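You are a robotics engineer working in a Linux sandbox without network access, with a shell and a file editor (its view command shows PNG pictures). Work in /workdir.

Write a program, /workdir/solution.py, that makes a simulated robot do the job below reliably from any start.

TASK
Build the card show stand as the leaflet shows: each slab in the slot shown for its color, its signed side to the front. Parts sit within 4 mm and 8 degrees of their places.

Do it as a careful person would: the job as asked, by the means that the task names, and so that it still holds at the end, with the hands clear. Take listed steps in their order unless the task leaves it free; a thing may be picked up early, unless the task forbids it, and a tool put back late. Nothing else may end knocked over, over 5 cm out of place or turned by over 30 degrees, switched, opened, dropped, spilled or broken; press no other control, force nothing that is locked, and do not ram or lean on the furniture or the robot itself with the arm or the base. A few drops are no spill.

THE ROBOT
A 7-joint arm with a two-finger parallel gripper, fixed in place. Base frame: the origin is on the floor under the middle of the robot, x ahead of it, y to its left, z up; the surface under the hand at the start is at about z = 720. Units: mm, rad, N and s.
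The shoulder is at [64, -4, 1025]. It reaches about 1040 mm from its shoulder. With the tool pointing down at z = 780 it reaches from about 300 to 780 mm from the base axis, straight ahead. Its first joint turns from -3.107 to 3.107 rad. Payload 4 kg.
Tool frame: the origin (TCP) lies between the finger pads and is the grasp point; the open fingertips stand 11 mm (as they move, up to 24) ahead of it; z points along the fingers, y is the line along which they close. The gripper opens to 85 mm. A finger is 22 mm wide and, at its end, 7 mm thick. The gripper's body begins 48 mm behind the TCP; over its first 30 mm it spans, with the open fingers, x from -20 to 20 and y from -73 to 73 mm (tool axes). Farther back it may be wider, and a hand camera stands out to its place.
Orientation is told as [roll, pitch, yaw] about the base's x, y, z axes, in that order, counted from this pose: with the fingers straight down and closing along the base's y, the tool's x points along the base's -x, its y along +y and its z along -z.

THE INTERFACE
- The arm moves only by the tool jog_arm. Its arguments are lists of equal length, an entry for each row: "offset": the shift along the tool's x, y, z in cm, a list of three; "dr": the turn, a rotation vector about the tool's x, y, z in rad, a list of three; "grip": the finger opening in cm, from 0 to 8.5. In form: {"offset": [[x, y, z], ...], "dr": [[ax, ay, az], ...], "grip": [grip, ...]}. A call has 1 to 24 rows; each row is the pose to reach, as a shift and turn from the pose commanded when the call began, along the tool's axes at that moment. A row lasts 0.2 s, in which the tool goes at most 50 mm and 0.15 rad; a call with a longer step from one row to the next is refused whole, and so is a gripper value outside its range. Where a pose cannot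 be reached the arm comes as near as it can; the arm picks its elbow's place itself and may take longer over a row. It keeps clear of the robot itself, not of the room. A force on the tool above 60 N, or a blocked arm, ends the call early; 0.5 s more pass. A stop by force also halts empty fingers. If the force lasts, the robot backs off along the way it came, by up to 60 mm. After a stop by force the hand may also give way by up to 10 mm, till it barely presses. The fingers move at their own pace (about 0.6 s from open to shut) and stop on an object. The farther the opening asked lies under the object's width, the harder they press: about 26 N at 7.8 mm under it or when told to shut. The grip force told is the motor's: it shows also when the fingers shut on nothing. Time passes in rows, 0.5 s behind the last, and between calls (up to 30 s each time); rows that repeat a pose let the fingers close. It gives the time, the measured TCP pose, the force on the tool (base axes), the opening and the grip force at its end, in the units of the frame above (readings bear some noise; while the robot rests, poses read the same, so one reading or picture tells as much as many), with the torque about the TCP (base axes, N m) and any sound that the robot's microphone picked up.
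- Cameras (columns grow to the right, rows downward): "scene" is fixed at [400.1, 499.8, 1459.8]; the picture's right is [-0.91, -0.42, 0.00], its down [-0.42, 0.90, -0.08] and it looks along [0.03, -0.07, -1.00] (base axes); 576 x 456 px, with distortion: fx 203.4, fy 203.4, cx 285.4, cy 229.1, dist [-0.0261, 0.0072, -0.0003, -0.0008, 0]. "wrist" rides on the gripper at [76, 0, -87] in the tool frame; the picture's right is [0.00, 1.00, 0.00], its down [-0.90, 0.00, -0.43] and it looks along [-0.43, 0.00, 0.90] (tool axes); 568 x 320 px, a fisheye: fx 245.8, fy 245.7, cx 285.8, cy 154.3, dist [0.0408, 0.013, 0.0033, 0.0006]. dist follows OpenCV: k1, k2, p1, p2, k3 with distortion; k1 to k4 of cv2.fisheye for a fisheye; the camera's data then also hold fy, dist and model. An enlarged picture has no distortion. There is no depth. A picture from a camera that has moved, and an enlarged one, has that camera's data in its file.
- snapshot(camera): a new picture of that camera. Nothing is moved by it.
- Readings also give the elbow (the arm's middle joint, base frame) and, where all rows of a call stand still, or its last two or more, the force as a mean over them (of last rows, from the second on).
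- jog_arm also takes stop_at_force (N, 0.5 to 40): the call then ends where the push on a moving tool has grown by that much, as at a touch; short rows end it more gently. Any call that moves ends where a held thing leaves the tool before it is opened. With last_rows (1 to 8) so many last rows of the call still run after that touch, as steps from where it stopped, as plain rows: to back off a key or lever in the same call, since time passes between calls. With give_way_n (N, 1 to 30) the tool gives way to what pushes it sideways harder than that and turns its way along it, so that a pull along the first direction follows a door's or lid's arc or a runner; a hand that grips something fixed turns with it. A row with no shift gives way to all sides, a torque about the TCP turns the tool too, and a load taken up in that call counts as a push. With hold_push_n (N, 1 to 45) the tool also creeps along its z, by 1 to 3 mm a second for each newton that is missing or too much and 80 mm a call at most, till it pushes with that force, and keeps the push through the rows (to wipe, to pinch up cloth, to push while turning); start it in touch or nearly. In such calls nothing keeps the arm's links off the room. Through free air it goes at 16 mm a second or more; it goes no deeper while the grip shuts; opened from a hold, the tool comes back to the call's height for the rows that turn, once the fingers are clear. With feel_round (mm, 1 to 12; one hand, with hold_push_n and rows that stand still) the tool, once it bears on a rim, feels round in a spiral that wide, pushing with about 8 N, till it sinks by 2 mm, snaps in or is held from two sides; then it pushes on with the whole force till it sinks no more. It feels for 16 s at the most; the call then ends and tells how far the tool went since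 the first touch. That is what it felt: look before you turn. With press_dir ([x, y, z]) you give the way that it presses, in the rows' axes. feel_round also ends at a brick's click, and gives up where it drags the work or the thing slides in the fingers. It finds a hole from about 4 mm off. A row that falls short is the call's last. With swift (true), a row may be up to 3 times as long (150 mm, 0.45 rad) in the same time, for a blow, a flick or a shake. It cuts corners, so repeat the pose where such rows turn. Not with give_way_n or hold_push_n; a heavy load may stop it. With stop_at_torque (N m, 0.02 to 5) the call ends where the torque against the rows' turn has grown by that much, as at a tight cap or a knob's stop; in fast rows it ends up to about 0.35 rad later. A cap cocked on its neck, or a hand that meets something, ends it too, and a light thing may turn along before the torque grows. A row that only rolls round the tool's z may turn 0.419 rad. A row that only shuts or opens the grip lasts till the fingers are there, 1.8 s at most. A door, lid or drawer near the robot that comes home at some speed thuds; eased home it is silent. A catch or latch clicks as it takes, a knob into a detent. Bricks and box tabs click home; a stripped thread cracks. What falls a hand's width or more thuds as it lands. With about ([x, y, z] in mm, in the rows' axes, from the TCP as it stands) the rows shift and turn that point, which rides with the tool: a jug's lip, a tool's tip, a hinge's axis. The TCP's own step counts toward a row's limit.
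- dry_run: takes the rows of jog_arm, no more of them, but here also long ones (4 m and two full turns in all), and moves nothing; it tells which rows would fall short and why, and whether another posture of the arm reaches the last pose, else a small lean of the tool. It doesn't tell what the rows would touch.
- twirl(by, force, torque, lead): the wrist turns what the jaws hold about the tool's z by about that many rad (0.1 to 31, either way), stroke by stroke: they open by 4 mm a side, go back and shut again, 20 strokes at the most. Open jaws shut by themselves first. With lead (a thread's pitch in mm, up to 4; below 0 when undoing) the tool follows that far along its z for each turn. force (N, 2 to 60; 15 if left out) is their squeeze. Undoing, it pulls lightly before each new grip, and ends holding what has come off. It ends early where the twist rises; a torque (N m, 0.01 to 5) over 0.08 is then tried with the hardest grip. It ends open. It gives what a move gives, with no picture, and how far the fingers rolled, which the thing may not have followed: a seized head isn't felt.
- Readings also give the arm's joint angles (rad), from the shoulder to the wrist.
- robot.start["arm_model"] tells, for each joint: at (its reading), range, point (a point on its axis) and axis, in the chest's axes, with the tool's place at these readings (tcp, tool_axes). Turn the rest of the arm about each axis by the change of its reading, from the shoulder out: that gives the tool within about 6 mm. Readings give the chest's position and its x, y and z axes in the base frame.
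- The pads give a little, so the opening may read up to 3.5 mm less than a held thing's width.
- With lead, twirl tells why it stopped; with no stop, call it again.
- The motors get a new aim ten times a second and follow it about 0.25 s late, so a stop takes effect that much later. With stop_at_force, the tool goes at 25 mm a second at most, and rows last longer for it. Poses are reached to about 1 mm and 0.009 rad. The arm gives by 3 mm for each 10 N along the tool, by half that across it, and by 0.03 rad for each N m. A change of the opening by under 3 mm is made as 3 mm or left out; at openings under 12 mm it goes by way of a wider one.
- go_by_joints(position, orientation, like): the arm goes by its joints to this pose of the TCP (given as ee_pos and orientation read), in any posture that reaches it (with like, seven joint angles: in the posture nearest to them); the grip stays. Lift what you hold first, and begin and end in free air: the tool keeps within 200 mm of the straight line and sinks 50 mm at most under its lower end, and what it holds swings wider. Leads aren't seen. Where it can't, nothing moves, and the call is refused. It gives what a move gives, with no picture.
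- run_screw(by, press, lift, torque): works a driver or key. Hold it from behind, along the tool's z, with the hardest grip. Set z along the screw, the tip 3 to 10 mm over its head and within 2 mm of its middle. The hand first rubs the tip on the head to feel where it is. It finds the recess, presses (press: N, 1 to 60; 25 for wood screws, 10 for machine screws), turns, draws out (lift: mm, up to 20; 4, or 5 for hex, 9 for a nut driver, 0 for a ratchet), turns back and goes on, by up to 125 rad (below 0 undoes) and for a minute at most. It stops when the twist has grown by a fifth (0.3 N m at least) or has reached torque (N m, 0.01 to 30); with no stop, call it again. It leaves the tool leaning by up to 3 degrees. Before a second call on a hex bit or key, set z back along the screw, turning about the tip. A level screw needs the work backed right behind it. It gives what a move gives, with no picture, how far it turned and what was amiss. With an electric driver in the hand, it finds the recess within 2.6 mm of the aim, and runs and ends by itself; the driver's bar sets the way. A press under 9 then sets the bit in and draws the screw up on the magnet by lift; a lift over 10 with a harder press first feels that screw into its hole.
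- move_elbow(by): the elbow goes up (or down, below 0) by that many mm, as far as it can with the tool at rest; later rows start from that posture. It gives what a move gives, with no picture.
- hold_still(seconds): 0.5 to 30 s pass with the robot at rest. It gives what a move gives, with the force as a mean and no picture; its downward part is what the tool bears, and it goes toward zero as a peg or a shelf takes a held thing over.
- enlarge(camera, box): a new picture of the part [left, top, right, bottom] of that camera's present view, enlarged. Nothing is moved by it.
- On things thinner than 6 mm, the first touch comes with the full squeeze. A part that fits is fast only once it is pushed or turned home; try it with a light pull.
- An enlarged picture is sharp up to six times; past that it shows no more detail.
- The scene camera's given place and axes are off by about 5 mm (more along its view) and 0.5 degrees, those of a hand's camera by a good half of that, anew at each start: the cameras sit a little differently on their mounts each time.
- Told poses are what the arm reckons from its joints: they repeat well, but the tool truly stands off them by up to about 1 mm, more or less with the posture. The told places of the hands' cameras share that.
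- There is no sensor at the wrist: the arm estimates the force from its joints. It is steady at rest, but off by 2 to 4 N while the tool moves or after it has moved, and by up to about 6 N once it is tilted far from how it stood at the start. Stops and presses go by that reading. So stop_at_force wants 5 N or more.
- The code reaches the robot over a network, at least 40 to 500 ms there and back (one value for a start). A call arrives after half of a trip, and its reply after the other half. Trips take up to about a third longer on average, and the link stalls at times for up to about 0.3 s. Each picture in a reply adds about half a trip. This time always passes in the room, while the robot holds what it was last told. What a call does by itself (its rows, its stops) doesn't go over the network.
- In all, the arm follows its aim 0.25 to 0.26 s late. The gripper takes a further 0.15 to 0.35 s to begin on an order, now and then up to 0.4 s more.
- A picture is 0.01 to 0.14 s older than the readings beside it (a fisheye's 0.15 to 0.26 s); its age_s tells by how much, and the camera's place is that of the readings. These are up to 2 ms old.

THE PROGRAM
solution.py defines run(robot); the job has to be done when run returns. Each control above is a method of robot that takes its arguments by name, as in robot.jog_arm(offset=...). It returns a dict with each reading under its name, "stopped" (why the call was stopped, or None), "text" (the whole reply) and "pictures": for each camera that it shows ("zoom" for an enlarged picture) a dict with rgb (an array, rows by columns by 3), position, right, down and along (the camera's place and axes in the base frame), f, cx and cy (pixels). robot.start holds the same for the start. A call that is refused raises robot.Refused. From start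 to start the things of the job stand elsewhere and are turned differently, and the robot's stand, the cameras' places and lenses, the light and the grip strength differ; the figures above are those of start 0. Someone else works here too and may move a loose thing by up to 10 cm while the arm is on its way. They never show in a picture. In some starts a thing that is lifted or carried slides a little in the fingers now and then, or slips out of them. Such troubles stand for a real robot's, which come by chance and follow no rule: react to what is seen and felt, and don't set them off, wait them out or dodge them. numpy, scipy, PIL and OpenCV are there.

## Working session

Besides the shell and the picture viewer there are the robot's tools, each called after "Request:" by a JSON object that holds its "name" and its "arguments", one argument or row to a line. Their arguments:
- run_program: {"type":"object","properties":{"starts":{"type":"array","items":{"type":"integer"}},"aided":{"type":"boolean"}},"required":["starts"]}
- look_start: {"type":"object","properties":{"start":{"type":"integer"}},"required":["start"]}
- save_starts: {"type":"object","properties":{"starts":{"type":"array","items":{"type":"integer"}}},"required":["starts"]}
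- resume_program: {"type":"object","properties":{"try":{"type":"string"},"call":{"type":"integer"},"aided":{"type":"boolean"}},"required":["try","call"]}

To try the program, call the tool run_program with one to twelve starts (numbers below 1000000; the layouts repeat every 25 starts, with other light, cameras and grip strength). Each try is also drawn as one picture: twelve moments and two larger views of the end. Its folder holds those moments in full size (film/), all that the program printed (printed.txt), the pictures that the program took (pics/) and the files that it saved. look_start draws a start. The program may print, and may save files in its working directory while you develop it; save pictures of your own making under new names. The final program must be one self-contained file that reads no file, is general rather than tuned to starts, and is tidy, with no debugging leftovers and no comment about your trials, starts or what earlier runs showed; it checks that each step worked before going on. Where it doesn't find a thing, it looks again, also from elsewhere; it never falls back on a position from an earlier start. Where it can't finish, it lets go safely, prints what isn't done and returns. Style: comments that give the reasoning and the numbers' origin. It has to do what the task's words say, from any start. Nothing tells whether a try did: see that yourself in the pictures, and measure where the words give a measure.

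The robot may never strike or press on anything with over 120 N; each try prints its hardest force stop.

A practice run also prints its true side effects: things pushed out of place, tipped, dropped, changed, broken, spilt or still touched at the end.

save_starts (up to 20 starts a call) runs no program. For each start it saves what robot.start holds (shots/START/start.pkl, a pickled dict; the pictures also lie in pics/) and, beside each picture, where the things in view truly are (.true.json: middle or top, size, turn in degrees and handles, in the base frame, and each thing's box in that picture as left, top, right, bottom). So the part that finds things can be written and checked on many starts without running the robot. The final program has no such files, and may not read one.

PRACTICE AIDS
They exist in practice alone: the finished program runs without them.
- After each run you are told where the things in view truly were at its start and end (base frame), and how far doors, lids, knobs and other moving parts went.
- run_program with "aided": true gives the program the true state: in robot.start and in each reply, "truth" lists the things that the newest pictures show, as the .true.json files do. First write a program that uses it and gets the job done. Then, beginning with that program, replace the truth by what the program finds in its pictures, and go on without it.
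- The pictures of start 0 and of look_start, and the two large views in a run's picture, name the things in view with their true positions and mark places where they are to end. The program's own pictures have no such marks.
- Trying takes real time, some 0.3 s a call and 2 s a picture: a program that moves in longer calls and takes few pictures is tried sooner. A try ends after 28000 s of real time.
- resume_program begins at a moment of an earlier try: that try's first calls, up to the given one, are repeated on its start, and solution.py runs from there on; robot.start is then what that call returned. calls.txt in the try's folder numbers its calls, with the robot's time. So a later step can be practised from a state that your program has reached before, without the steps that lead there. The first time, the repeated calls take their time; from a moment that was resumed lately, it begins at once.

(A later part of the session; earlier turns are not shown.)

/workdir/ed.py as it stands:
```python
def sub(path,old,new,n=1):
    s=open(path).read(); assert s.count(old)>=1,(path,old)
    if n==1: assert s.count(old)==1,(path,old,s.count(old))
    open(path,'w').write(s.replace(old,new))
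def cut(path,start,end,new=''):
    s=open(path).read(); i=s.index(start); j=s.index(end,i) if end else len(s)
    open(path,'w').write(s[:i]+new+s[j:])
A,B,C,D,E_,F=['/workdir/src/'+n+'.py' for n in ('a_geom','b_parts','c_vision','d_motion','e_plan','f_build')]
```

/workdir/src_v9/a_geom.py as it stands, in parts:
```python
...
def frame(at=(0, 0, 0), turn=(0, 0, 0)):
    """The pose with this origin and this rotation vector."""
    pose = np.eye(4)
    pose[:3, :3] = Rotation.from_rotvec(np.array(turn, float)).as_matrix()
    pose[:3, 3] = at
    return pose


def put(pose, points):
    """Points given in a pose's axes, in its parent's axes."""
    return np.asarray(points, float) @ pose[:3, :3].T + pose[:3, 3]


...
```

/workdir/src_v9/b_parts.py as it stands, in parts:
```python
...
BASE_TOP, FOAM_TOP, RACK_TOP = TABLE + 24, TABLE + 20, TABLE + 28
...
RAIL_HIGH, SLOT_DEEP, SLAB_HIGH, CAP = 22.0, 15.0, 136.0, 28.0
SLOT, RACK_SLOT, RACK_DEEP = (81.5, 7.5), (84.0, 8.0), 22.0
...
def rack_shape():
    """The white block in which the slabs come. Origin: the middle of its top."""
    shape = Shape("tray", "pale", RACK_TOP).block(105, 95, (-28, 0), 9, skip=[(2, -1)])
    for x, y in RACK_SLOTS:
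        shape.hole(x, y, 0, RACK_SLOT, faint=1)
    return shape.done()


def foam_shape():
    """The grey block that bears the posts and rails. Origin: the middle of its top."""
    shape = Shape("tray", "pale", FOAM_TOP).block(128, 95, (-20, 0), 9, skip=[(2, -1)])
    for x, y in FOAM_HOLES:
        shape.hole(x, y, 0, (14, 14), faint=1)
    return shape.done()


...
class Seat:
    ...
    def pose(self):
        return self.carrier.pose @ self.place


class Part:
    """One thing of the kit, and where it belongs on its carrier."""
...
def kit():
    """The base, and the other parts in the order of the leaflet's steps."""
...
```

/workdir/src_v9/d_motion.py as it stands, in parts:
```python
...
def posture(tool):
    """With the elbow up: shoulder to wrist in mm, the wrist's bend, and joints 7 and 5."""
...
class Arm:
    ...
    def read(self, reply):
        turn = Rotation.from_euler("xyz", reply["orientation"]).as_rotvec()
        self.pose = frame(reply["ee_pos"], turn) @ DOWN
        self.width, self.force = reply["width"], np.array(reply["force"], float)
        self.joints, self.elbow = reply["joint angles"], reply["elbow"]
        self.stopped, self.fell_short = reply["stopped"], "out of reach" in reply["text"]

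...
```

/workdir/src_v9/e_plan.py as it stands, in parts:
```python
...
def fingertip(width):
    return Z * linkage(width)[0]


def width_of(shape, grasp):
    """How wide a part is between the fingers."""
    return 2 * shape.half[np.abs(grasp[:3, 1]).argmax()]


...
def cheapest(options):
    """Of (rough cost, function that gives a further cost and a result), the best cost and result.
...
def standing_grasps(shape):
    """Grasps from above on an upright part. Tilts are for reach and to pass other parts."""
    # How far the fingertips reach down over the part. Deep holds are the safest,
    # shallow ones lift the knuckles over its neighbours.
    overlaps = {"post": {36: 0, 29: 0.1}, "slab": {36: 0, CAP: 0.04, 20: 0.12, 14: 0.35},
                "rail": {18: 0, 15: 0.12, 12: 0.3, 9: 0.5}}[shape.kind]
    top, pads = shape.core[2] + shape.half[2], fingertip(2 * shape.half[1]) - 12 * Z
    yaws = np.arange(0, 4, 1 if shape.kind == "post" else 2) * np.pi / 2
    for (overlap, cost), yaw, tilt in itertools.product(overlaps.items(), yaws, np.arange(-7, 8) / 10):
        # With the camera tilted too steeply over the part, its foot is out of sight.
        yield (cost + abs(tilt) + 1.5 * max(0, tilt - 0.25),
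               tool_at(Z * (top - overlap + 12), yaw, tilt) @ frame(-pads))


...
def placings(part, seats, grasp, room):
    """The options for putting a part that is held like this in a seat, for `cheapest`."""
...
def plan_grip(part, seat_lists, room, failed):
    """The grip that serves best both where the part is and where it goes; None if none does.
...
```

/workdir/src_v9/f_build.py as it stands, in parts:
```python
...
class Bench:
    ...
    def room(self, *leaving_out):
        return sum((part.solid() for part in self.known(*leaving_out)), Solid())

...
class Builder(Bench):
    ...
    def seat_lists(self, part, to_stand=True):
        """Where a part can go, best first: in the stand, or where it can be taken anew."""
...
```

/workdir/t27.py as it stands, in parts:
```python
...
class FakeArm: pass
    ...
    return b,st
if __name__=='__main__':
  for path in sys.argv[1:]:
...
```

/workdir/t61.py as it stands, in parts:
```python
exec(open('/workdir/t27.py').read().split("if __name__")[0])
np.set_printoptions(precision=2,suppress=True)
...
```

Request:
{"name": "run_program", "arguments": {
  "starts": [12,13,14,15,16,17,18,19,20,21,22,23]
}}

```text
start 12: the program ran to its end; ended at 789 s after 485 calls; force stops 0; side effects: none; picture: runs/040_start12/film.png
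truly, at the start (base frame, mm): display base middle [522.0, 264.0, 732.0], turned -20.0 degrees; short post middle [349.0, 524.0, 766.0], turned -38.0 degrees; short post middle [302.0, 561.0, 766.0], turned -38.0 degrees; slotted rail middle [243.0, 438.0, 751.0], turned -38.0 degrees; tall post middle [396.0, 486.0, 799.0], turned -38.0 degrees; tall post middle [255.0, 598.0, 799.0], turned -38.0 degrees; slotted rail middle [285.0, 491.0, 751.0], turned -38.0 degrees; autograph slab middle [732.0, -47.0, 794.0], turned -41.0 degrees; autograph slab middle [696.0, 70.0, 794.0], turned 139.0 degrees; autograph slab middle [689.0, -96.0, 794.0], turned 139.0 degrees; autograph slab middle [774.0, 2.0, 794.0], turned -41.0 degrees; autograph slab middle [610.0, -28.0, 794.0], turned -41.0 degrees; autograph slab middle [653.0, 21.0, 794.0], turned -41.0 degrees
truly, at the end (base frame, mm): display base middle [522.0, 264.0, 732.0], turned -20.0 degrees; short post middle [425.0, 299.0, 770.0], turned -110.0 degrees; short post middle [619.0, 229.0, 770.0], turned -110.0 degrees; slotted rail middle [541.0, 318.0, 870.0], turned 160.0 degrees; tall post middle [444.0, 353.0, 803.0], turned -110.0 degrees; tall post middle [638.0, 284.0, 803.0], turned -110.0 degrees; slotted rail middle [522.0, 264.0, 805.0], turned -20.0 degrees; autograph slab middle [461.0, 224.0, 797.0], turned -20.0 degrees; autograph slab middle [543.0, 195.0, 797.0], turned -20.0 degrees; autograph slab middle [480.0, 279.0, 869.0], turned -20.0 degrees; autograph slab middle [563.0, 249.0, 869.0], turned -20.0 degrees; autograph slab middle [499.0, 334.0, 934.0], turned -20.0 degrees; autograph slab middle [583.0, 304.0, 934.0], turned -20.0 degrees
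The stand is built.

start 13: the program ran to its end; ended at 750 s after 513 calls; force stops 0; side effects: none; picture: runs/040_start13/film.png
truly, at the start (base frame, mm): display base middle [521.0, 355.0, 732.0], turned 43.0 degrees; short post middle [307.0, 638.0, 766.0], turned -47.0 degrees; short post middle [266.0, 682.0, 766.0], turned -47.0 degrees; slotted rail middle [189.0, 570.0, 751.0], turned -47.0 degrees; tall post middle [348.0, 594.0, 799.0], turned -47.0 degrees; tall post middle [225.0, 726.0, 799.0], turned -47.0 degrees; slotted rail middle [239.0, 616.0, 751.0], turned -47.0 degrees; autograph slab middle [702.0, 119.0, 794.0], turned -26.0 degrees; autograph slab middle [637.0, 224.0, 794.0], turned 154.0 degrees; autograph slab middle [673.0, 61.0, 794.0], turned 154.0 degrees; autograph slab middle [731.0, 178.0, 794.0], turned -26.0 degrees; autograph slab middle [580.0, 107.0, 794.0], turned -26.0 degrees; autograph slab middle [609.0, 166.0, 794.0], turned -26.0 degrees; sorting block middle [655.0, 142.0, 734.0], turned -26.0 degrees
truly, at the end (base frame, mm): display base middle [521.0, 355.0, 732.0], turned 43.0 degrees; short post middle [445.0, 285.0, 770.0], turned -47.0 degrees; short post middle [597.0, 425.0, 770.0], turned -47.0 degrees; slotted rail middle [482.0, 398.0, 870.0], turned 43.0 degrees; tall post middle [406.0, 328.0, 803.0], turned -47.0 degrees; tall post middle [557.0, 468.0, 803.0], turned -47.0 degrees; slotted rail middle [521.0, 355.0, 805.0], turned 43.0 degrees; autograph slab middle [528.0, 283.0, 797.0], turned 43.0 degrees; autograph slab middle [592.0, 343.0, 797.0], turned 43.0 degrees; autograph slab middle [488.0, 326.0, 869.0], turned 43.0 degrees; autograph slab middle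 [553.0, 385.0, 869.0], turned 43.0 degrees; autograph slab middle [449.0, 368.0, 934.0], turned 43.0 degrees; autograph slab middle [514.0, 428.0, 934.0], turned 43.0 degrees
The stand is built.

start 14: the program ran to its end; ended at 727 s after 478 calls; force stops 0; side effects: none; picture: runs/040_start14/film.png
truly, at the start (base frame, mm): display base middle [468.0, 366.0, 732.0], turned 61.0 degrees; short post middle [343.0, 595.0, 766.0], turned -38.0 degrees; short post middle [296.0, 633.0, 766.0], turned -38.0 degrees; slotted rail middle [237.0, 510.0, 751.0], turned -38.0 degrees; tall post middle [390.0, 558.0, 799.0], turned -38.0 degrees; tall post middle [249.0, 670.0, 799.0], turned -38.0 degrees; slotted rail middle [280.0, 563.0, 751.0], turned -38.0 degrees; autograph slab middle [751.0, 65.0, 794.0], turned -29.0 degrees; autograph slab middle [691.0, 172.0, 794.0], turned 151.0 degrees; autograph slab middle [720.0, 8.0, 794.0], turned 151.0 degrees; autograph slab middle [782.0, 122.0, 794.0], turned -29.0 degrees; autograph slab middle [629.0, 58.0, 794.0], turned -29.0 degrees; autograph slab middle [660.0, 115.0, 794.0], turned -29.0 degrees; foam block middle [279.0, 562.0, 730.0], turned -38.0 degrees
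truly, at the end (base frame, mm): display base middle [468.0, 366.0, 732.0], turned 61.0 degrees; short post middle [419.0, 276.0, 770.0], turned -29.0 degrees; slotted rail middle [417.0, 394.0, 870.0], turned 61.0 degrees; tall post middle [368.0, 304.0, 803.0], turned -29.0 degrees; tall post middle [466.0, 484.0, 803.0], turned 61.0 degrees; slotted rail middle [468.0, 366.0, 805.0], turned 61.0 degrees; autograph slab middle [497.0, 300.0, 797.0], turned 61.0 degrees; autograph slab middle [540.0, 378.0, 797.0], turned 61.0 degrees; autograph slab middle [446.0, 328.0, 869.0], turned 61.0 degrees; autograph slab middle [489.0, 406.0, 869.0], turned 61.0 degrees; autograph slab middle [396.0, 356.0, 934.0], turned 61.0 degrees; autograph slab middle [439.0, 432.0, 934.0], turned 61.0 degrees
The stand is built.

start 15: the program ran to its end; ended at 808 s after 490 calls; force stops 0; side effects: none; picture: runs/040_start15/film.png
truly, at the start (base frame, mm): display base middle [381.0, 425.0, 732.0], turned -69.0 degrees; short post middle [201.0, 685.0, 766.0], turned -45.0 degrees; short post middle [159.0, 728.0, 766.0], turned -45.0 degrees; slotted rail middle [85.0, 613.0, 751.0], turned -45.0 degrees; tall post middle [243.0, 642.0, 799.0], turned -45.0 degrees; tall post middle [117.0, 771.0, 799.0], turned -45.0 degrees; slotted rail middle [133.0, 661.0, 751.0], turned -45.0 degrees; autograph slab middle [594.0, 118.0, 794.0], turned -47.0 degrees; autograph slab middle [569.0, 238.0, 794.0], turned 133.0 degrees; autograph slab middle [547.0, 73.0, 794.0], turned 133.0 degrees; autograph slab middle [641.0, 163.0, 794.0], turned -47.0 degrees; autograph slab middle [475.0, 149.0, 794.0], turned -47.0 degrees; autograph slab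 middle [522.0, 193.0, 794.0], turned -47.0 degrees; foam block middle [133.0, 660.0, 730.0], turned -45.0 degrees
truly, at the end (base frame, mm): display base middle [381.0, 425.0, 732.0], turned -69.0 degrees; short post middle [344.0, 521.0, 770.0], turned -159.0 degrees; short post middle [418.0, 329.0, 770.0], turned -69.0 degrees; slotted rail middle [435.0, 446.0, 870.0], turned 111.0 degrees; tall post middle [398.0, 542.0, 803.0], turned -159.0 degrees; tall post middle [472.0, 350.0, 803.0], turned -159.0 degrees; slotted rail middle [381.0, 425.0, 805.0], turned -69.0 degrees; autograph slab middle [312.0, 445.0, 797.0], turned -69.0 degrees; autograph slab middle [343.0, 363.0, 797.0], turned -69.0 degrees; autograph slab middle [365.0, 467.0, 869.0], turned -69.0 degrees; autograph slab middle [397.0, 385.0, 869.0], turned -69.0 degrees; autograph slab middle [418.0, 487.0, 934.0], turned -69.0 degrees; autograph slab middle [451.0, 406.0, 934.0], turned -69.0 degrees
The stand is built.

start 16: the program ran to its end; ended at 851 s after 472 calls; force stops 0; side effects: none; picture: runs/040_start16/film.png
truly, at the start (base frame, mm): display base middle [510.0, 333.0, 732.0], turned -87.0 degrees; short post middle [343.0, 592.0, 766.0], turned -54.0 degrees; short post middle [307.0, 640.0, 766.0], turned -54.0 degrees; slotted rail middle [218.0, 537.0, 751.0], turned -54.0 degrees; tall post middle [378.0, 543.0, 799.0], turned -54.0 degrees; tall post middle [271.0, 688.0, 799.0], turned -54.0 degrees; slotted rail middle [273.0, 577.0, 751.0], turned -54.0 degrees; autograph slab middle [739.0, 38.0, 794.0], turned -62.0 degrees; autograph slab middle [746.0, 160.0, 794.0], turned 118.0 degrees; autograph slab middle [681.0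, 7.0, 794.0], turned 118.0 degrees; autograph slab middle [796.0, 69.0, 794.0], turned -62.0 degrees; autograph slab middle [632.0, 98.0, 794.0], turned -62.0 degrees; autograph slab middle [689.0, 129.0, 794.0], turned -62.0 degrees
truly, at the end (base frame, mm): display base middle [510.0, 333.0, 732.0], turned -87.0 degrees; short post middle [505.0, 435.0, 770.0], turned -177.0 degrees; short post middle [515.0, 230.0, 770.0], turned -87.0 degrees; slotted rail middle [568.0, 335.0, 870.0], turned 93.0 degrees; tall post middle [563.0, 438.0, 803.0], turned -177.0 degrees; tall post middle [573.0, 233.0, 803.0], turned -177.0 degrees; slotted rail middle [510.0, 333.0, 805.0], turned 93.0 degrees; autograph slab middle [450.0, 374.0, 797.0], turned -87.0 degrees; autograph slab middle [455.0, 286.0, 797.0], turned -87.0 degrees; autograph slab middle [508.0, 377.0, 869.0], turned -87.0 degrees; autograph slab middle [513.0, 289.0, 869.0], turned -87.0 degrees; autograph slab middle [565.0, 380.0, 934.0], turned -87.0 degrees; autograph slab middle [570.0, 291.0, 934.0], turned -87.0 degrees
The stand is built.

start 17: the program ran to its end; ended at 1620 s after 854 calls; force stops 0; side effects: none; picture: runs/040_start17/film.png
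truly, at the start (base frame, mm): display base middle [557.0, 363.0, 732.0], turned -174.0 degrees; short post middle [390.0, 612.0, 766.0], turned -35.0 degrees; short post middle [340.0, 646.0, 766.0], turned -35.0 degrees; slotted rail middle [289.0, 519.0, 751.0], turned -35.0 degrees; tall post middle [439.0, 578.0, 799.0], turned -35.0 degrees; tall post middle [291.0, 680.0, 799.0], turned -35.0 degrees; slotted rail middle [328.0, 575.0, 751.0], turned -35.0 degrees; autograph slab middle [787.0, 103.0, 794.0], turned -43.0 degrees; autograph slab middle [756.0, 221.0, 794.0], turned 137.0 degrees; autograph slab middle [742.0, 55.0, 794.0], turned 137.0 degrees; autograph slab middle [831.0, 150.0, 794.0], turned -43.0 degrees; autograph slab middle [666.0, 127.0, 794.0], turned -43.0 degrees; autograph slab middle [711.0, 174.0, 794.0], turned -43.0 degrees; foam block middle [328.0, 575.0, 730.0], turned -35.0 degrees
truly, at the end (base frame, mm): display base middle [557.0, 363.0, 732.0], turned -174.0 degrees; short post middle [439.0, 577.0, 766.0], turned 55.0 degrees; short post middle [455.0, 353.0, 770.0], turned 96.0 degrees; slotted rail middle [563.0, 306.0, 870.0], turned 5.0 degrees; tall post middle [666.0, 315.0, 803.0], turned -84.0 degrees; tall post middle [461.0, 296.0, 803.0], turned 96.0 degrees; slotted rail middle [328.0, 575.0, 751.0], turned -35.0 degrees; autograph slab middle [596.0, 425.0, 797.0], turned -175.0 degrees; autograph slab middle [508.0, 417.0, 797.0], turned -174.0 degrees; autograph slab middle [742.0, 55.0, 794.0], turned 137.0 degrees; autograph slab middle [831.0, 150.0, 794.0], turned -43.0 degrees; autograph slab middle [607.0, 310.0, 934.0], turned -175.0 degrees; autograph slab middle [520.0, 301.0, 934.0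], turned -175.0 degrees; foam block middle [327.0, 574.0, 730.0], turned -35.0 degrees; card show stand leaflet middle [832.0, 565.0, 853.0], turned -43.0 degrees
Not done: left short post, middle rail, green slab, blue slab

start 18: the program ran to its end; ended at 775 s after 478 calls; force stops 0; side effects: none; picture: runs/040_start18/film.png
truly, at the start (base frame, mm): display base middle [517.0, 328.0, 732.0], turned -96.0 degrees; short post middle [330.0, 610.0, 766.0], turned -45.0 degrees; short post middle [287.0, 652.0, 766.0], turned -45.0 degrees; slotted rail middle [215.0, 537.0, 751.0], turned -45.0 degrees; tall post middle [372.0, 567.0, 799.0], turned -45.0 degrees; tall post middle [245.0, 694.0, 799.0], turned -45.0 degrees; slotted rail middle [263.0, 585.0, 751.0], turned -45.0 degrees; autograph slab middle [782.0, 13.0, 794.0], turned -49.0 degrees; autograph slab middle [763.0, 134.0, 794.0], turned 131.0 degrees; autograph slab middle [733.0, -30.0, 794.0], turned 131.0 degrees; autograph slab middle [831.0, 55.0, 794.0], turned -49.0 degrees; autograph slab middle [665.0, 49.0, 794.0], turned -49.0 degrees; autograph slab middle [714.0, 91.0, 794.0], turned -49.0 degrees
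truly, at the end (base frame, mm): display base middle [517.0, 328.0, 732.0], turned -96.0 degrees; short post middle [528.0, 430.0, 770.0], turned 174.0 degrees; short post middle [507.0, 225.0, 770.0], turned -96.0 degrees; slotted rail middle [575.0, 323.0, 870.0], turned 84.0 degrees; tall post middle [586.0, 425.0, 803.0], turned 174.0 degrees; tall post middle [564.0, 220.0, 803.0], turned 174.0 degrees; slotted rail middle [517.0, 328.0, 805.0], turned 84.0 degrees; autograph slab middle [464.0, 377.0, 797.0], turned -96.0 degrees; autograph slab middle [456.0, 290.0, 797.0], turned -96.0 degrees; autograph slab middle [522.0, 372.0, 869.0], turned -96.0 degrees; autograph slab middle [513.0, 283.0, 869.0], turned -96.0 degrees; autograph slab middle [580.0, 366.0, 934.0], turned -96.0 degrees; autograph slab middle [570.0, 279.0, 934.0], turned -96.0 degrees
The stand is built.

start 19: the program ran to its end; ended at 864 s after 499 calls; force stops 0; side effects: none; picture: runs/040_start19/film.png
truly, at the start (base frame, mm): display base middle [562.0, 376.0, 732.0], turned -67.0 degrees; short post middle [384.0, 639.0, 766.0], turned -46.0 degrees; short post middle [343.0, 682.0, 766.0], turned -46.0 degrees; slotted rail middle [267.0, 569.0, 751.0], turned -46.0 degrees; tall post middle [426.0, 595.0, 799.0], turned -46.0 degrees; tall post middle [302.0, 726.0, 799.0], turned -46.0 degrees; slotted rail middle [317.0, 616.0, 751.0], turned -46.0 degrees; autograph slab middle [756.0, 70.0, 794.0], turned -57.0 degrees; autograph slab middle [754.0, 192.0, 794.0], turned 123.0 degrees; autograph slab middle [701.0, 35.0, 794.0], turned 123.0 degrees; autograph slab middle [810.0, 105.0, 794.0], turned -57.0 degrees; autograph slab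 middle [645.0, 122.0, 794.0], turned -57.0 degrees; autograph slab middle [700.0, 157.0, 794.0], turned -57.0 degrees; sorting block middle [728.0, 114.0, 734.0], turned -57.0 degrees
truly, at the end (base frame, mm): display base middle [562.0, 376.0, 732.0], turned -67.0 degrees; short post middle [521.0, 471.0, 770.0], turned -157.0 degrees; short post middle [602.0, 281.0, 770.0], turned -67.0 degrees; slotted rail middle [615.0, 399.0, 870.0], turned 113.0 degrees; tall post middle [575.0, 494.0, 803.0], turned -67.0 degrees; tall post middle [656.0, 305.0, 803.0], turned -157.0 degrees; slotted rail middle [562.0, 377.0, 805.0], turned 113.0 degrees; autograph slab middle [491.0, 394.0, 797.0], turned -67.0 degrees; autograph slab middle [526.0, 313.0, 797.0], turned -67.0 degrees; autograph slab middle [545.0, 418.0, 869.0], turned -67.0 degrees; autograph slab middle [580.0, 336.0, 869.0], turned -67.0 degrees; autograph slab middle [599.0, 439.0, 934.0], turned -67.0 degrees; autograph slab middle [633.0, 358.0, 934.0], turned -67.0 degrees
The stand is built.

start 20: the program ran to its end; ended at 1177 s after 727 calls; force stops 0; side effects: none; picture: runs/040_start20/film.png
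truly, at the start (base frame, mm): display base middle [504.0, 430.0, 732.0], turned -134.0 degrees; short post middle [309.0, 685.0, 766.0], turned -46.0 degrees; short post middle [267.0, 729.0, 766.0], turned -46.0 degrees; slotted rail middle [192.0, 615.0, 751.0], turned -46.0 degrees; tall post middle [350.0, 642.0, 799.0], turned -46.0 degrees; tall post middle [226.0, 772.0, 799.0], turned -46.0 degrees; slotted rail middle [241.0, 662.0, 751.0], turned -46.0 degrees; autograph slab middle [687.0, 133.0, 794.0], turned -57.0 degrees; autograph slab middle [685.0, 256.0, 794.0], turned 123.0 degrees; autograph slab middle [633.0, 98.0, 794.0], turned 123.0 degrees; autograph slab middle [742.0, 168.0, 794.0], turned -57.0 degrees; autograph slab middle [576.0, 185.0, 794.0], turned -57.0 degrees; autograph slab middle [631.0, 221.0, 794.0], turned -57.0 degrees; foam block middle [240.0, 661.0, 730.0], turned -46.0 degrees
truly, at the end (base frame, mm): display base middle [504.0, 430.0, 732.0], turned -134.0 degrees; short post middle [576.0, 503.0, 770.0], turned -134.0 degrees; short post middle [432.0, 356.0, 770.0], turned -134.0 degrees; slotted rail middle [546.0, 389.0, 870.0], turned 46.0 degrees; tall post middle [617.0, 463.0, 803.0], turned -44.0 degrees; tall post middle [473.0, 315.0, 803.0], turned 136.0 degrees; slotted rail middle [503.0, 430.0, 805.0], turned 46.0 degrees; autograph slab middle [493.0, 501.0, 797.0], turned -134.0 degrees; autograph slab middle [432.0, 438.0, 797.0], turned -134.0 degrees; autograph slab middle [534.0, 461.0, 869.0], turned -134.0 degrees; autograph slab middle [472.0, 397.0, 869.0], turned -134.0 degrees; autograph slab middle [576.0, 421.0, 934.0], turned -134.0 degrees; autograph slab middle [515.0, 358.0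, 934.0], turned -134.0 degrees
Trying again: the part slipped out of the fingers.
Trying again: the part slipped out of the fingers.
Trying again: the part slipped out of the fingers.
The stand is built.

start 21: the program ran to its end; ended at 810 s after 526 calls; force stops 0; side effects: none; picture: runs/040_start21/film.png
truly, at the start (base frame, mm): display base middle [525.0, 357.0, 732.0], turned 161.0 degrees; short post middle [349.0, 612.0, 766.0], turned -45.0 degrees; short post middle [307.0, 655.0, 766.0], turned -45.0 degrees; slotted rail middle [234.0, 540.0, 751.0], turned -45.0 degrees; tall post middle [391.0, 570.0, 799.0], turned -45.0 degrees; tall post middle [264.0, 697.0, 799.0], turned -45.0 degrees; slotted rail middle [282.0, 588.0, 751.0], turned -45.0 degrees; autograph slab middle [763.0, 15.0, 794.0], turned -61.0 degrees; autograph slab middle [769.0, 137.0, 794.0], turned 119.0 degrees; autograph slab middle [707.0, -17.0, 794.0], turned 119.0 degrees; autograph slab middle [820.0, 46.0, 794.0], turned -61.0 degrees; autograph slab middle [656.0, 73.0, 794.0], turned -61.0 degrees; autograph slab middle [712.0, 105.0, 794.0], turned -61.0 degrees; sorting block middle [738.0, 60.0, 734.0], turned -61.0 degrees
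truly, at the end (base frame, mm): display base middle [525.0, 357.0, 732.0], turned 161.0 degrees; short post middle [623.0, 323.0, 770.0], turned 71.0 degrees; short post middle [428.0, 391.0, 770.0], turned 161.0 degrees; slotted rail middle [506.0, 303.0, 870.0], turned -19.0 degrees; tall post middle [409.0, 336.0, 803.0], turned 71.0 degrees; slotted rail middle [525.0, 358.0, 805.0], turned -19.0 degrees; autograph slab middle [586.0, 397.0, 797.0], turned 161.0 degrees; autograph slab middle [503.0, 426.0, 797.0], turned 161.0 degrees; autograph slab middle [567.0, 343.0, 869.0], turned 161.0 degrees; autograph slab middle [484.0, 371.0, 869.0], turned 161.0 degrees; autograph slab middle [548.0, 288.0, 934.0], turned 161.0 degrees; autograph slab middle [464.0, 317.0, 934.0], turned 161.0 degrees
The stand is built.

start 22: the program ran to its end; ended at 809 s after 510 calls; force stops 0; side effects: none; picture: runs/040_start22/film.png
truly, at the start (base frame, mm): display base middle [452.0, 288.0, 732.0], turned -17.0 degrees; short post middle [262.0, 523.0, 766.0], turned -37.0 degrees; short post middle [214.0, 559.0, 766.0], turned -37.0 degrees; slotted rail middle [158.0, 435.0, 751.0], turned -37.0 degrees; tall post middle [310.0, 487.0, 799.0], turned -37.0 degrees; tall post middle [166.0, 595.0, 799.0], turned -37.0 degrees; slotted rail middle [199.0, 489.0, 751.0], turned -37.0 degrees; autograph slab middle [628.0, -27.0, 794.0], turned -49.0 degrees; autograph slab middle [609.0, 94.0, 794.0], turned 131.0 degrees; autograph slab middle [579.0, -70.0, 794.0], turned 131.0 degrees; autograph slab middle [677.0, 16.0, 794.0], turned -49.0 degrees; autograph slab middle [511.0, 8.0, 794.0], turned -49.0 degrees; autograph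 slab middle [560.0, 51.0, 794.0], turned -49.0 degrees; sorting block middle [594.0, 12.0, 734.0], turned -49.0 degrees; card show stand leaflet middle [666.0, 489.0, 853.0], turned -42.0 degrees
truly, at the end (base frame, mm): display base middle [452.0, 288.0, 732.0], turned -17.0 degrees; short post middle [354.0, 317.0, 770.0], turned -107.0 degrees; short post middle [551.0, 258.0, 770.0], turned -17.0 degrees; slotted rail middle [469.0, 344.0, 870.0], turned 164.0 degrees; tall post middle [370.0, 373.0, 803.0], turned -16.0 degrees; tall post middle [568.0, 314.0, 803.0], turned -107.0 degrees; slotted rail middle [452.0, 288.0, 805.0], turned 163.0 degrees; autograph slab middle [394.0, 245.0, 797.0], turned -17.0 degrees; autograph slab middle [479.0, 220.0, 797.0], turned -17.0 degrees; autograph slab middle [411.0, 301.0, 869.0], turned -17.0 degrees; autograph slab middle [494.0, 276.0, 869.0], turned -17.0 degrees; autograph slab middle [428.0, 356.0, 934.0], turned -17.0 degrees; autograph slab middle [511.0, 331.0, 934.0], turned -17.0 degrees
The stand is built.

start 23: the program ran to its end; ended at 853 s after 480 calls; force stops 0; side effects: none; picture: runs/040_start23/film.png
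truly, at the start (base frame, mm): display base middle [393.0, 334.0, 732.0], turned -112.0 degrees; short post middle [234.0, 547.0, 766.0], turned -41.0 degrees; short post middle [189.0, 586.0, 766.0], turned -41.0 degrees; slotted rail middle [123.0, 467.0, 751.0], turned -41.0 degrees; tall post middle [279.0, 507.0, 799.0], turned -41.0 degrees; tall post middle [144.0, 626.0, 799.0], turned -41.0 degrees; slotted rail middle [168.0, 518.0, 751.0], turned -41.0 degrees; autograph slab middle [647.0, 34.0, 794.0], turned -23.0 degrees; autograph slab middle [577.0, 135.0, 794.0], turned 157.0 degrees; autograph slab middle [621.0, -26.0, 794.0], turned 157.0 degrees; autograph slab middle [673.0, 94.0, 794.0], turned -23.0 degrees; autograph slab middle [526.0, 15.0, 794.0], turned -23.0 degrees; autograph slab middle [552.0, 75.0, 794.0], turned -23.0 degrees; foam block middle [168.0, 517.0, 730.0], turned -41.0 degrees
truly, at the end (base frame, mm): display base middle [393.0, 334.0, 732.0], turned -112.0 degrees; short post middle [432.0, 430.0, 770.0], turned 158.0 degrees; short post middle [354.0, 238.0, 770.0], turned -112.0 degrees; slotted rail middle [447.0, 312.0, 870.0], turned 68.0 degrees; tall post middle [485.0, 408.0, 803.0], turned 158.0 degrees; tall post middle [408.0, 217.0, 803.0], turned 158.0 degrees; slotted rail middle [393.0, 334.0, 805.0], turned -112.0 degrees; autograph slab middle [356.0, 397.0, 797.0], turned -112.0 degrees; autograph slab middle [323.0, 316.0, 797.0], turned -112.0 degrees; autograph slab middle [410.0, 375.0, 869.0], turned -112.0 degrees; autograph slab middle [377.0, 293.0, 869.0], turned -112.0 degrees; autograph slab middle [463.0, 354.0, 934.0], turned -112.0 degrees; autograph slab middle [430.0, 272.0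, 934.0], turned -112.0 degrees
The stand is built.
```

View /workdir/runs/040_start17/film.png

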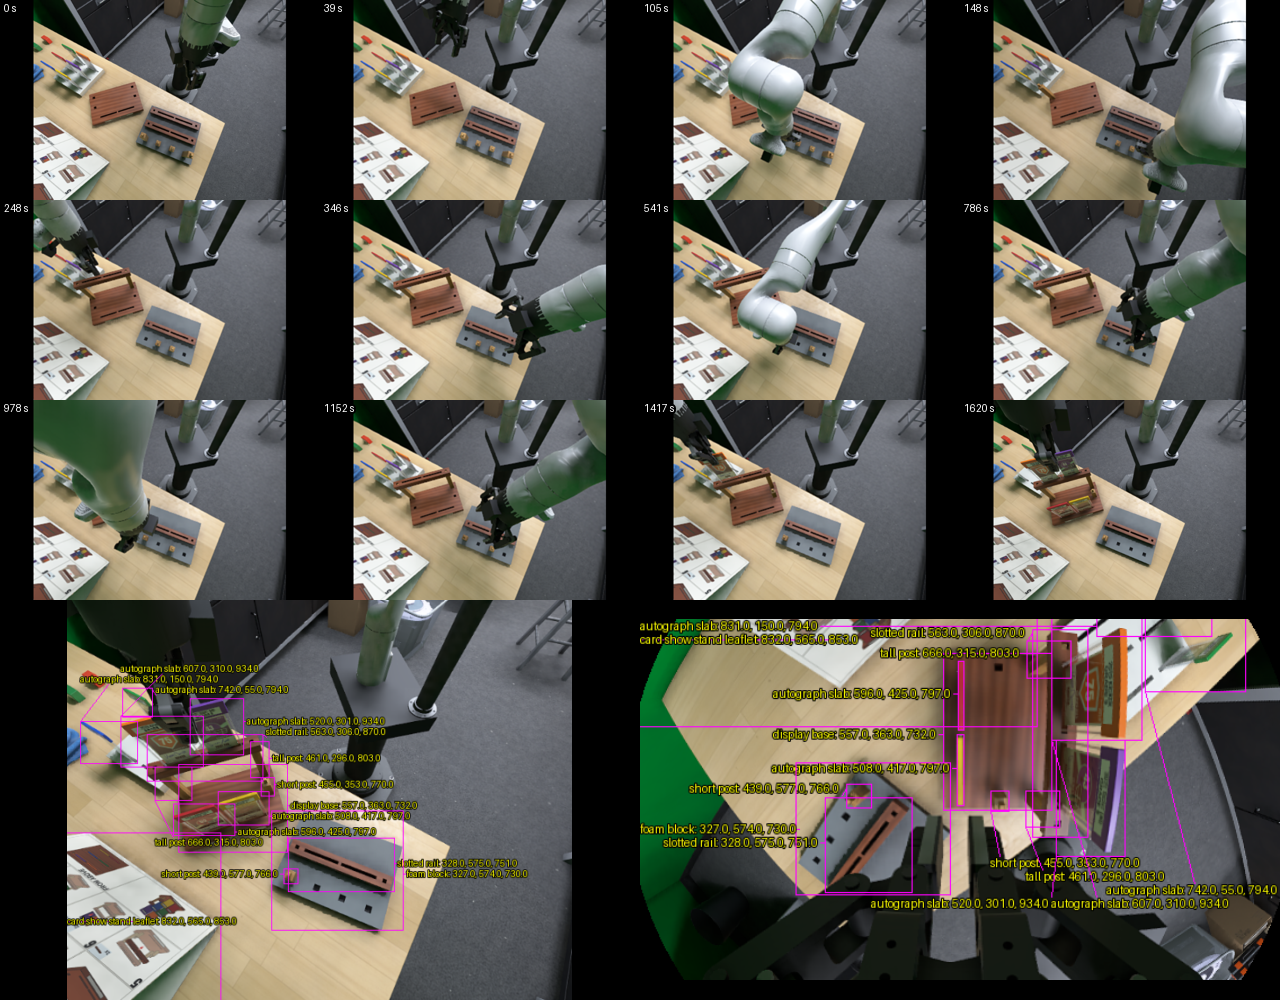

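```bash
cd /workdir; cp solution.py solution_v9.py; ls runs/040_start17 runs/040_start17/film; cat runs/040_start17/printed.txt; sed -n 175,224p src/a_geom.py; cat lib.py
```

```text
runs/040_start17:
calls.txt
film
film.png
pics
printed.txt
solution.py

runs/040_start17/film:
00_0s.png
01_39s.png
02_105s.png
03_148s.png
04_248s.png
05_346s.png
06_541s.png
07_786s.png
08_978s.png
09_1152s.png
10_1417s.png
11_1620s.png
Not done: left short post, middle rail, green slab, blue slab
CAMERA_AT = np.array([76.0, 0.0, -87.0])      # in the tool's axes, as specified
FULL_OPEN = 85.0


def linkage(width):
    """Fingertip z and the (y, z) of a finger's joints at this opening.

    Each finger rides on a parallelogram. Its link lengths give the specified
    outline: tips 11 mm (open) to 24 mm (shut) ahead of the TCP, y up to 73 mm.
    """
    inward = (FULL_OPEN - width) / 2
    forward = np.sqrt(57.5 ** 2 - (37 - inward) ** 2) - 44
    swing = np.arctan2(37, 44) - np.arctan2(37 - inward, 44 + forward)
    knuckle = (30.6 + 31.7 * np.cos(swing - 0.117), -83.5 + 31.7 * np.sin(swing - 0.117))
    outer = (68.2 - inward, forward - 40.0)
    inner = (50.2 - inward, forward - 33.5)
    return 11.0 + forward, knuckle, outer, inner


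def link(a, b, side, half_x, radius):
    """The box round a link from a to b. Its ends are round, so they count half."""
    a, b = np.array([0, side * a[0], a[1]]), np.array([0, side * b[0], b[1]])
    lean = np.arctan2(-(b - a)[1], (b - a)[2])
    return frame((a + b) / 2, X * lean), (half_x, radius, norm(b - a) / 2 + radius / 2)


_hands = {}


def hand(width):
    """The gripper, its camera and the wrist, in the tool's axes."""
    width = int(round(np.clip(width, 0, FULL_OPEN)))
    if width not in _hands:
        tip, knuckle, outer, inner = linkage(width)
        # Measured on side views: palm, body, wrist, the camera with its bracket,
        # the wrist's own camera housing and the plug box on the far side.
        boxes = [box(15, 22, (-66, -48)), box(16, 42, (-96, -66)), box(37, 38, (-150, -96)),
                 box(46, 46, (-330, -150)), box((62, 98), 18, (-116, -80)),
                 box((30, 66), 8, (-127, -100)), box((30, 82), 52, (-190, -130)),
                 box((-55, -30), 19, (-122, -80))]
        for side in (-1, 1):
            pad = sorted((side * width / 2, side * (width / 2 + 7)))
            back = sorted((side * (width / 2 + 7), side * (width / 2 + 13.5)))
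            boxes += [box(11, pad, (tip - 37.5, tip)), box(7.5, back, (tip - 42, tip - 6)),
                      link(inner, outer, side, 13.5, 6), link(outer, knuckle, side, 13.5, 6),
                      link(knuckle, (30.6, -83.5), side, 13.5, 6),
                      link(inner, (13.2, -77.5), side, 19.5, 6)]
        _hands[width] = Solid(boxes)
        _hands[width].dots()
    return _hands[width]
import glob,json,time,sys
for f in sorted(glob.glob('/workdir/src/*.py'))+['/workdir/dev_overlay.py','/workdir/dev_log.py']: exec(compile(open(f).read(),f,'exec'))
def toolof(r): return frame(r['ee_pos'],Rotation.from_euler('xyz',r['orientation']).as_rotvec())@DOWN
def views_of(run,mount=np.eye(4)):
    V=[]
    for n,kw,r in read_log(f'/workdir/runs/{run}/calls.pkl'):
        if 'ee_pos' in r: last=r
        if 'zoom' in r['pictures']: V.append(View(r['pictures']['zoom'],mount,toolof(last),last['width']))
    return V
def truth_of(run):
    s=int(run.split('start')[1])%25
    T={}
    for c in ['scene','wrist']:
        for t in json.load(open(f'/workdir/shots/{s}/pics/000_{c}.true.json'))['things']: T[(t['name'],tuple(t['centre']))]=t
    return list(T.values())
```

```bash
cd /workdir; cat > t63.py <<'E'
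exec(open('/workdir/t27.py').read().split("if __name__")[0])
np.set_printoptions(precision=2,suppress=True)
def layout(base,foam,rack):
    b=Builder.__new__(Builder); b.base,b.parts=kit(); b.rack,b.foam=Part('rack',rack_shape()),Part('foam',foam_shape())
    b.held=None;b.grasp=None;b.failed=[];b.setbacks=0;b.arm=FakeArm()
    b.base.pose=frame((*base[:2],BASE_TOP),Z*np.radians(base[2]))
    b.foam.pose=frame((*foam[:2],FOAM_TOP),Z*np.radians(foam[2]+180)); b.rack.pose=frame((*rack[:2],RACK_TOP),Z*np.radians(rack[2]))
    P=b.parts
    for p,x in zip((P[0],P[1],P[3],P[4]),(-90,90,-30,30)): p.pose=b.foam.pose@frame((x,-66,0))
    P[2].pose=b.foam.pose@frame((0,68,0)); P[5].pose=b.foam.pose
    # orange, purple, green, blue, red, yellow
    for p,(x,y,s) in zip(P[6:],((52,0,0),(-52,65,1),(52,-65,1),(52,65,0),(-52,-65,0),(-52,0,0))): p.pose=b.rack.pose@frame((x,y,-RACK_DEEP),Z*np.pi*s)
    return b
def plan_all(b,only=None,verbose=True):
    bad=[]
    for k,part in enumerate(b.parts):
        if only is None or k in only:
            t=time.process_time()
            g=plan_grip(part,itertools.islice(b.seat_lists(part),1),b.room(part),[])
            if not g:
                bad.append(part.name)
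                if verbose: print('%-18s NO GRIP %.1f'%(part.name,time.process_time()-t))
            elif verbose:
                b.held,b.grasp=part,g.grasp; cost,pl=cheapest(placings(part,[part.seat],g.grasp,b.room()))
                print('%-18s open %.0f tip %s z %s | cost %.2f roll %.2f/%.2f q %s cpu %.1f'%(part.name,g.opening,np.round(put(g.grasp,fingertip(width_of(part.shape,g.grasp)))),g.grasp[:3,2],cost,pl.roll,pl.last_roll,np.array(posture(pl.pose(0)@g.grasp)),time.process_time()-t))
        b.held=None; part.pose=part.seat.pose(); part.built=True
    return bad
if __name__=='__main__':
    b=layout((557,363,-174.3),(328,575,-35),(749,138,-43))
    print([np.round(p.pose[:2,3]) for p in b.parts])
    plan_all(b)
E
time python3 t63.py
```

```text
[array([440., 577.]), array([292., 681.]), array([289., 519.]), array([390., 612.]), array([341., 646.]), array([328., 575.]), array([787., 103.]), array([755., 221.]), array([743.,  55.]), array([831., 150.]), array([667., 126.]), array([711., 173.])]
left tall post     open 40 tip [-0. -1. 79.] z [-0.  -0.1 -1. ] | cost 0.00 roll 0.00/0.00 q [686.71   1.33   1.26  -0.1 ] cpu 0.6
right tall post    open 40 tip [-0. -1. 79.] z [-0.  -0.1 -1. ] | cost 0.00 roll 0.00/0.00 q [502.95   0.83   1.17  -0.12] cpu 0.5
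top rail           open 50 tip [0. 0. 4.] z [ 0.  0. -1.] | cost 0.00 roll 0.00/0.00 q [617.72   1.21  -0.45  -0.  ] cpu 1.7
left short post    open 40 tip [ 0.  0. 36.] z [ 0.  0. -1.] | cost 0.71 roll 0.00/0.00 q [713.7    1.44   1.11  -0.  ] cpu 23.6
right short post   open 40 tip [ 2.  0. 14.] z [ 0.2   0.   -0.98] | cost 0.04 roll 0.00/0.00 q [574.1    1.04   0.75   0.17] cpu 1.5
middle rail        open 50 tip [0. 0. 7.] z [ 0.  0. -1.] | cost 0.87 roll 0.20/0.00 q [663.18   1.35   2.47   0.17] cpu 10.1
orange slab        open 26 tip [28.  0. 68.] z [ 0.2   0.   -0.98] | cost 0.70 roll -0.04/-0.09 q [703.62   1.77  -0.38  -0.11] cpu 8.3
purple slab        open 26 tip [ -2.   0. 100.] z [-0.2   0.   -0.98] | cost 0.00 roll 0.00/0.00 q [568.55   1.11  -0.58   0.11] cpu 0.8
green slab         open 26 tip [ -1.   0. 100.] z [-0.1  0.  -1. ] | cost 0.44 roll 0.11/0.09 q [686.93   1.45   2.55   0.15] cpu 7.7
blue slab          NO GRIP 4.3
red slab           open 26 tip [ -2.   0. 100.] z [-0.2   0.   -0.98] | cost 0.50 roll 0.11/0.17 q [674.6    1.23  -0.74   0.22] cpu 7.9
yellow slab        open 26 tip [  0.   0. 100.] z [ 0.  0. -1.] | cost 0.50 roll 0.11/0.17 q [658.39   1.33  -0.73   0.09] cpu 7.9
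real	1m15.682s
user	1m15.669s
sys	0m0.080s
```

```bash
cd /workdir; python3 - <<'E'
exec(open('ed.py').read())
sub(E_,"""    overlaps = {"post": {36: 0, 29: 0.1}, "slab": {36: 0, CAP: 0.04, 20: 0.12, 14: 0.35},
""","""    overlaps = {"post": {36: 0, 29: 0.1, 20: 0.2, 14: 0.3, 10: 0.45},
                "slab": {36: 0, CAP: 0.04, 20: 0.12, 14: 0.35},
""")
E
cat > t64.py <<'E'
exec(open('/workdir/t63.py').read().split("if __name__=='__main__':\n    b=layout")[0])
import multiprocessing as mp
def one(a):
    r,yaw=a
    b=layout((r*np.cos(0.6),r*np.sin(0.6),yaw),(150,650,-35),(650,-100,-43)); out=[]
    for p in b.parts: p.pose=None
    t=time.process_time()
    for k,part in enumerate(b.parts):
        room=b.room(part)
        if k in (3,4,5,6,7,8,9,10,11):
            def opts():
                for c,g in standing_grasps(part.shape):
                    for rough,w in placings(part,[part.seat],g,room): yield c+rough,w
            out.append(cheapest(opts())[0])
        part.pose=part.seat.pose(); part.built=True
    print(r,'%4d'%yaw,' '.join('%5.2f'%c for c in out),'cpu %.0f'%(time.process_time()-t),flush=True)
if __name__=='__main__':
    print('r   yaw  lpost rpost mrail orang purpl green blue  red   yellow')
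    with mp.Pool(2) as p: p.map(one,[(int(sys.argv[1]),y) for y in range(-180,180,int(sys.argv[2]))],chunksize=1)
E
time python3 t64.py 680 15
```

```text
r   yaw  lpost rpost mrail orang purpl green blue  red   yellow
680 -165  1.50  0.24  0.96  0.10  0.00  0.55  0.42  0.70  0.50 cpu 21
680 -180  1.10  0.24  0.96  0.08  0.00  0.65  0.42  0.84  0.50 cpu 24
680 -135   inf  0.24  0.96  0.20  0.00  0.54  0.42  0.50  0.50 cpu 12
680 -150   inf  0.24  0.96  0.20  0.00  0.54  0.42  0.60  0.50 cpu 16
680 -120  0.40  0.24  0.96  0.28  0.00  0.47  0.42  0.50  0.50 cpu 15
680 -105  0.24  0.24  0.96  0.30  0.10  0.42  0.42  0.50  0.50 cpu 19
680  -90  0.24  0.24  0.96  0.40  0.20  0.42  0.42  0.50  0.50 cpu 19
680  -75  0.24  0.41  0.96  0.60  0.44  0.42  0.42  0.50  0.50 cpu 28
680  -60  0.30  0.41  0.96  0.73  0.54  0.42  0.42  0.50  0.50 cpu 27
680  -45  0.41  0.30  0.96  0.54  0.73  0.42  0.42  0.50  0.50 cpu 26
680  -30  0.41  0.24  0.96  0.44  0.62  0.42  0.42  0.50  0.50 cpu 26
680  -15  0.24  0.24  0.96  0.20  0.51  0.42  0.42  0.50  0.50 cpu 21
680    0  0.24  0.24  0.96  0.09  0.43  0.42  0.42  0.50  0.50 cpu 19
680   15  0.24  0.40  0.96  0.00  0.35  0.42  0.47  0.50  0.50 cpu 15
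680   30  0.24   inf  0.96  0.00  0.25  0.42  0.54  0.50  0.50 cpu 17
680   45  0.24   inf  0.96  0.00  0.21  0.42  0.54  0.50  0.60 cpu 16
680   60  0.24  1.50  0.96  0.00  0.17  0.42  0.55  0.50  0.70 cpu 25
680   75  0.24  1.09  0.96  0.00  0.12  0.42  0.65  0.50  0.84 cpu 30
680   90  0.24  0.67  0.96  0.00  0.04  0.42  0.72  0.66  1.05 cpu 36
680  105  0.24  0.50  1.05  0.00  0.00  0.43  0.77  1.15  1.45 cpu 42
680  120  0.24  0.40  1.15  0.00  0.00  0.49  0.71   inf   inf cpu 22
680  135  0.40  0.24  1.15  0.00  0.00  0.71  0.49   inf   inf cpu 25
680  150  0.50  0.24  1.05  0.00  0.00  0.77  0.43  1.45  1.15 cpu 40
680  165  0.68  0.24  0.96  0.00  0.00  0.72  0.42  1.05  0.66 cpu 29
real	4m52.008s
user	9m35.605s
sys	0m0.172s
```

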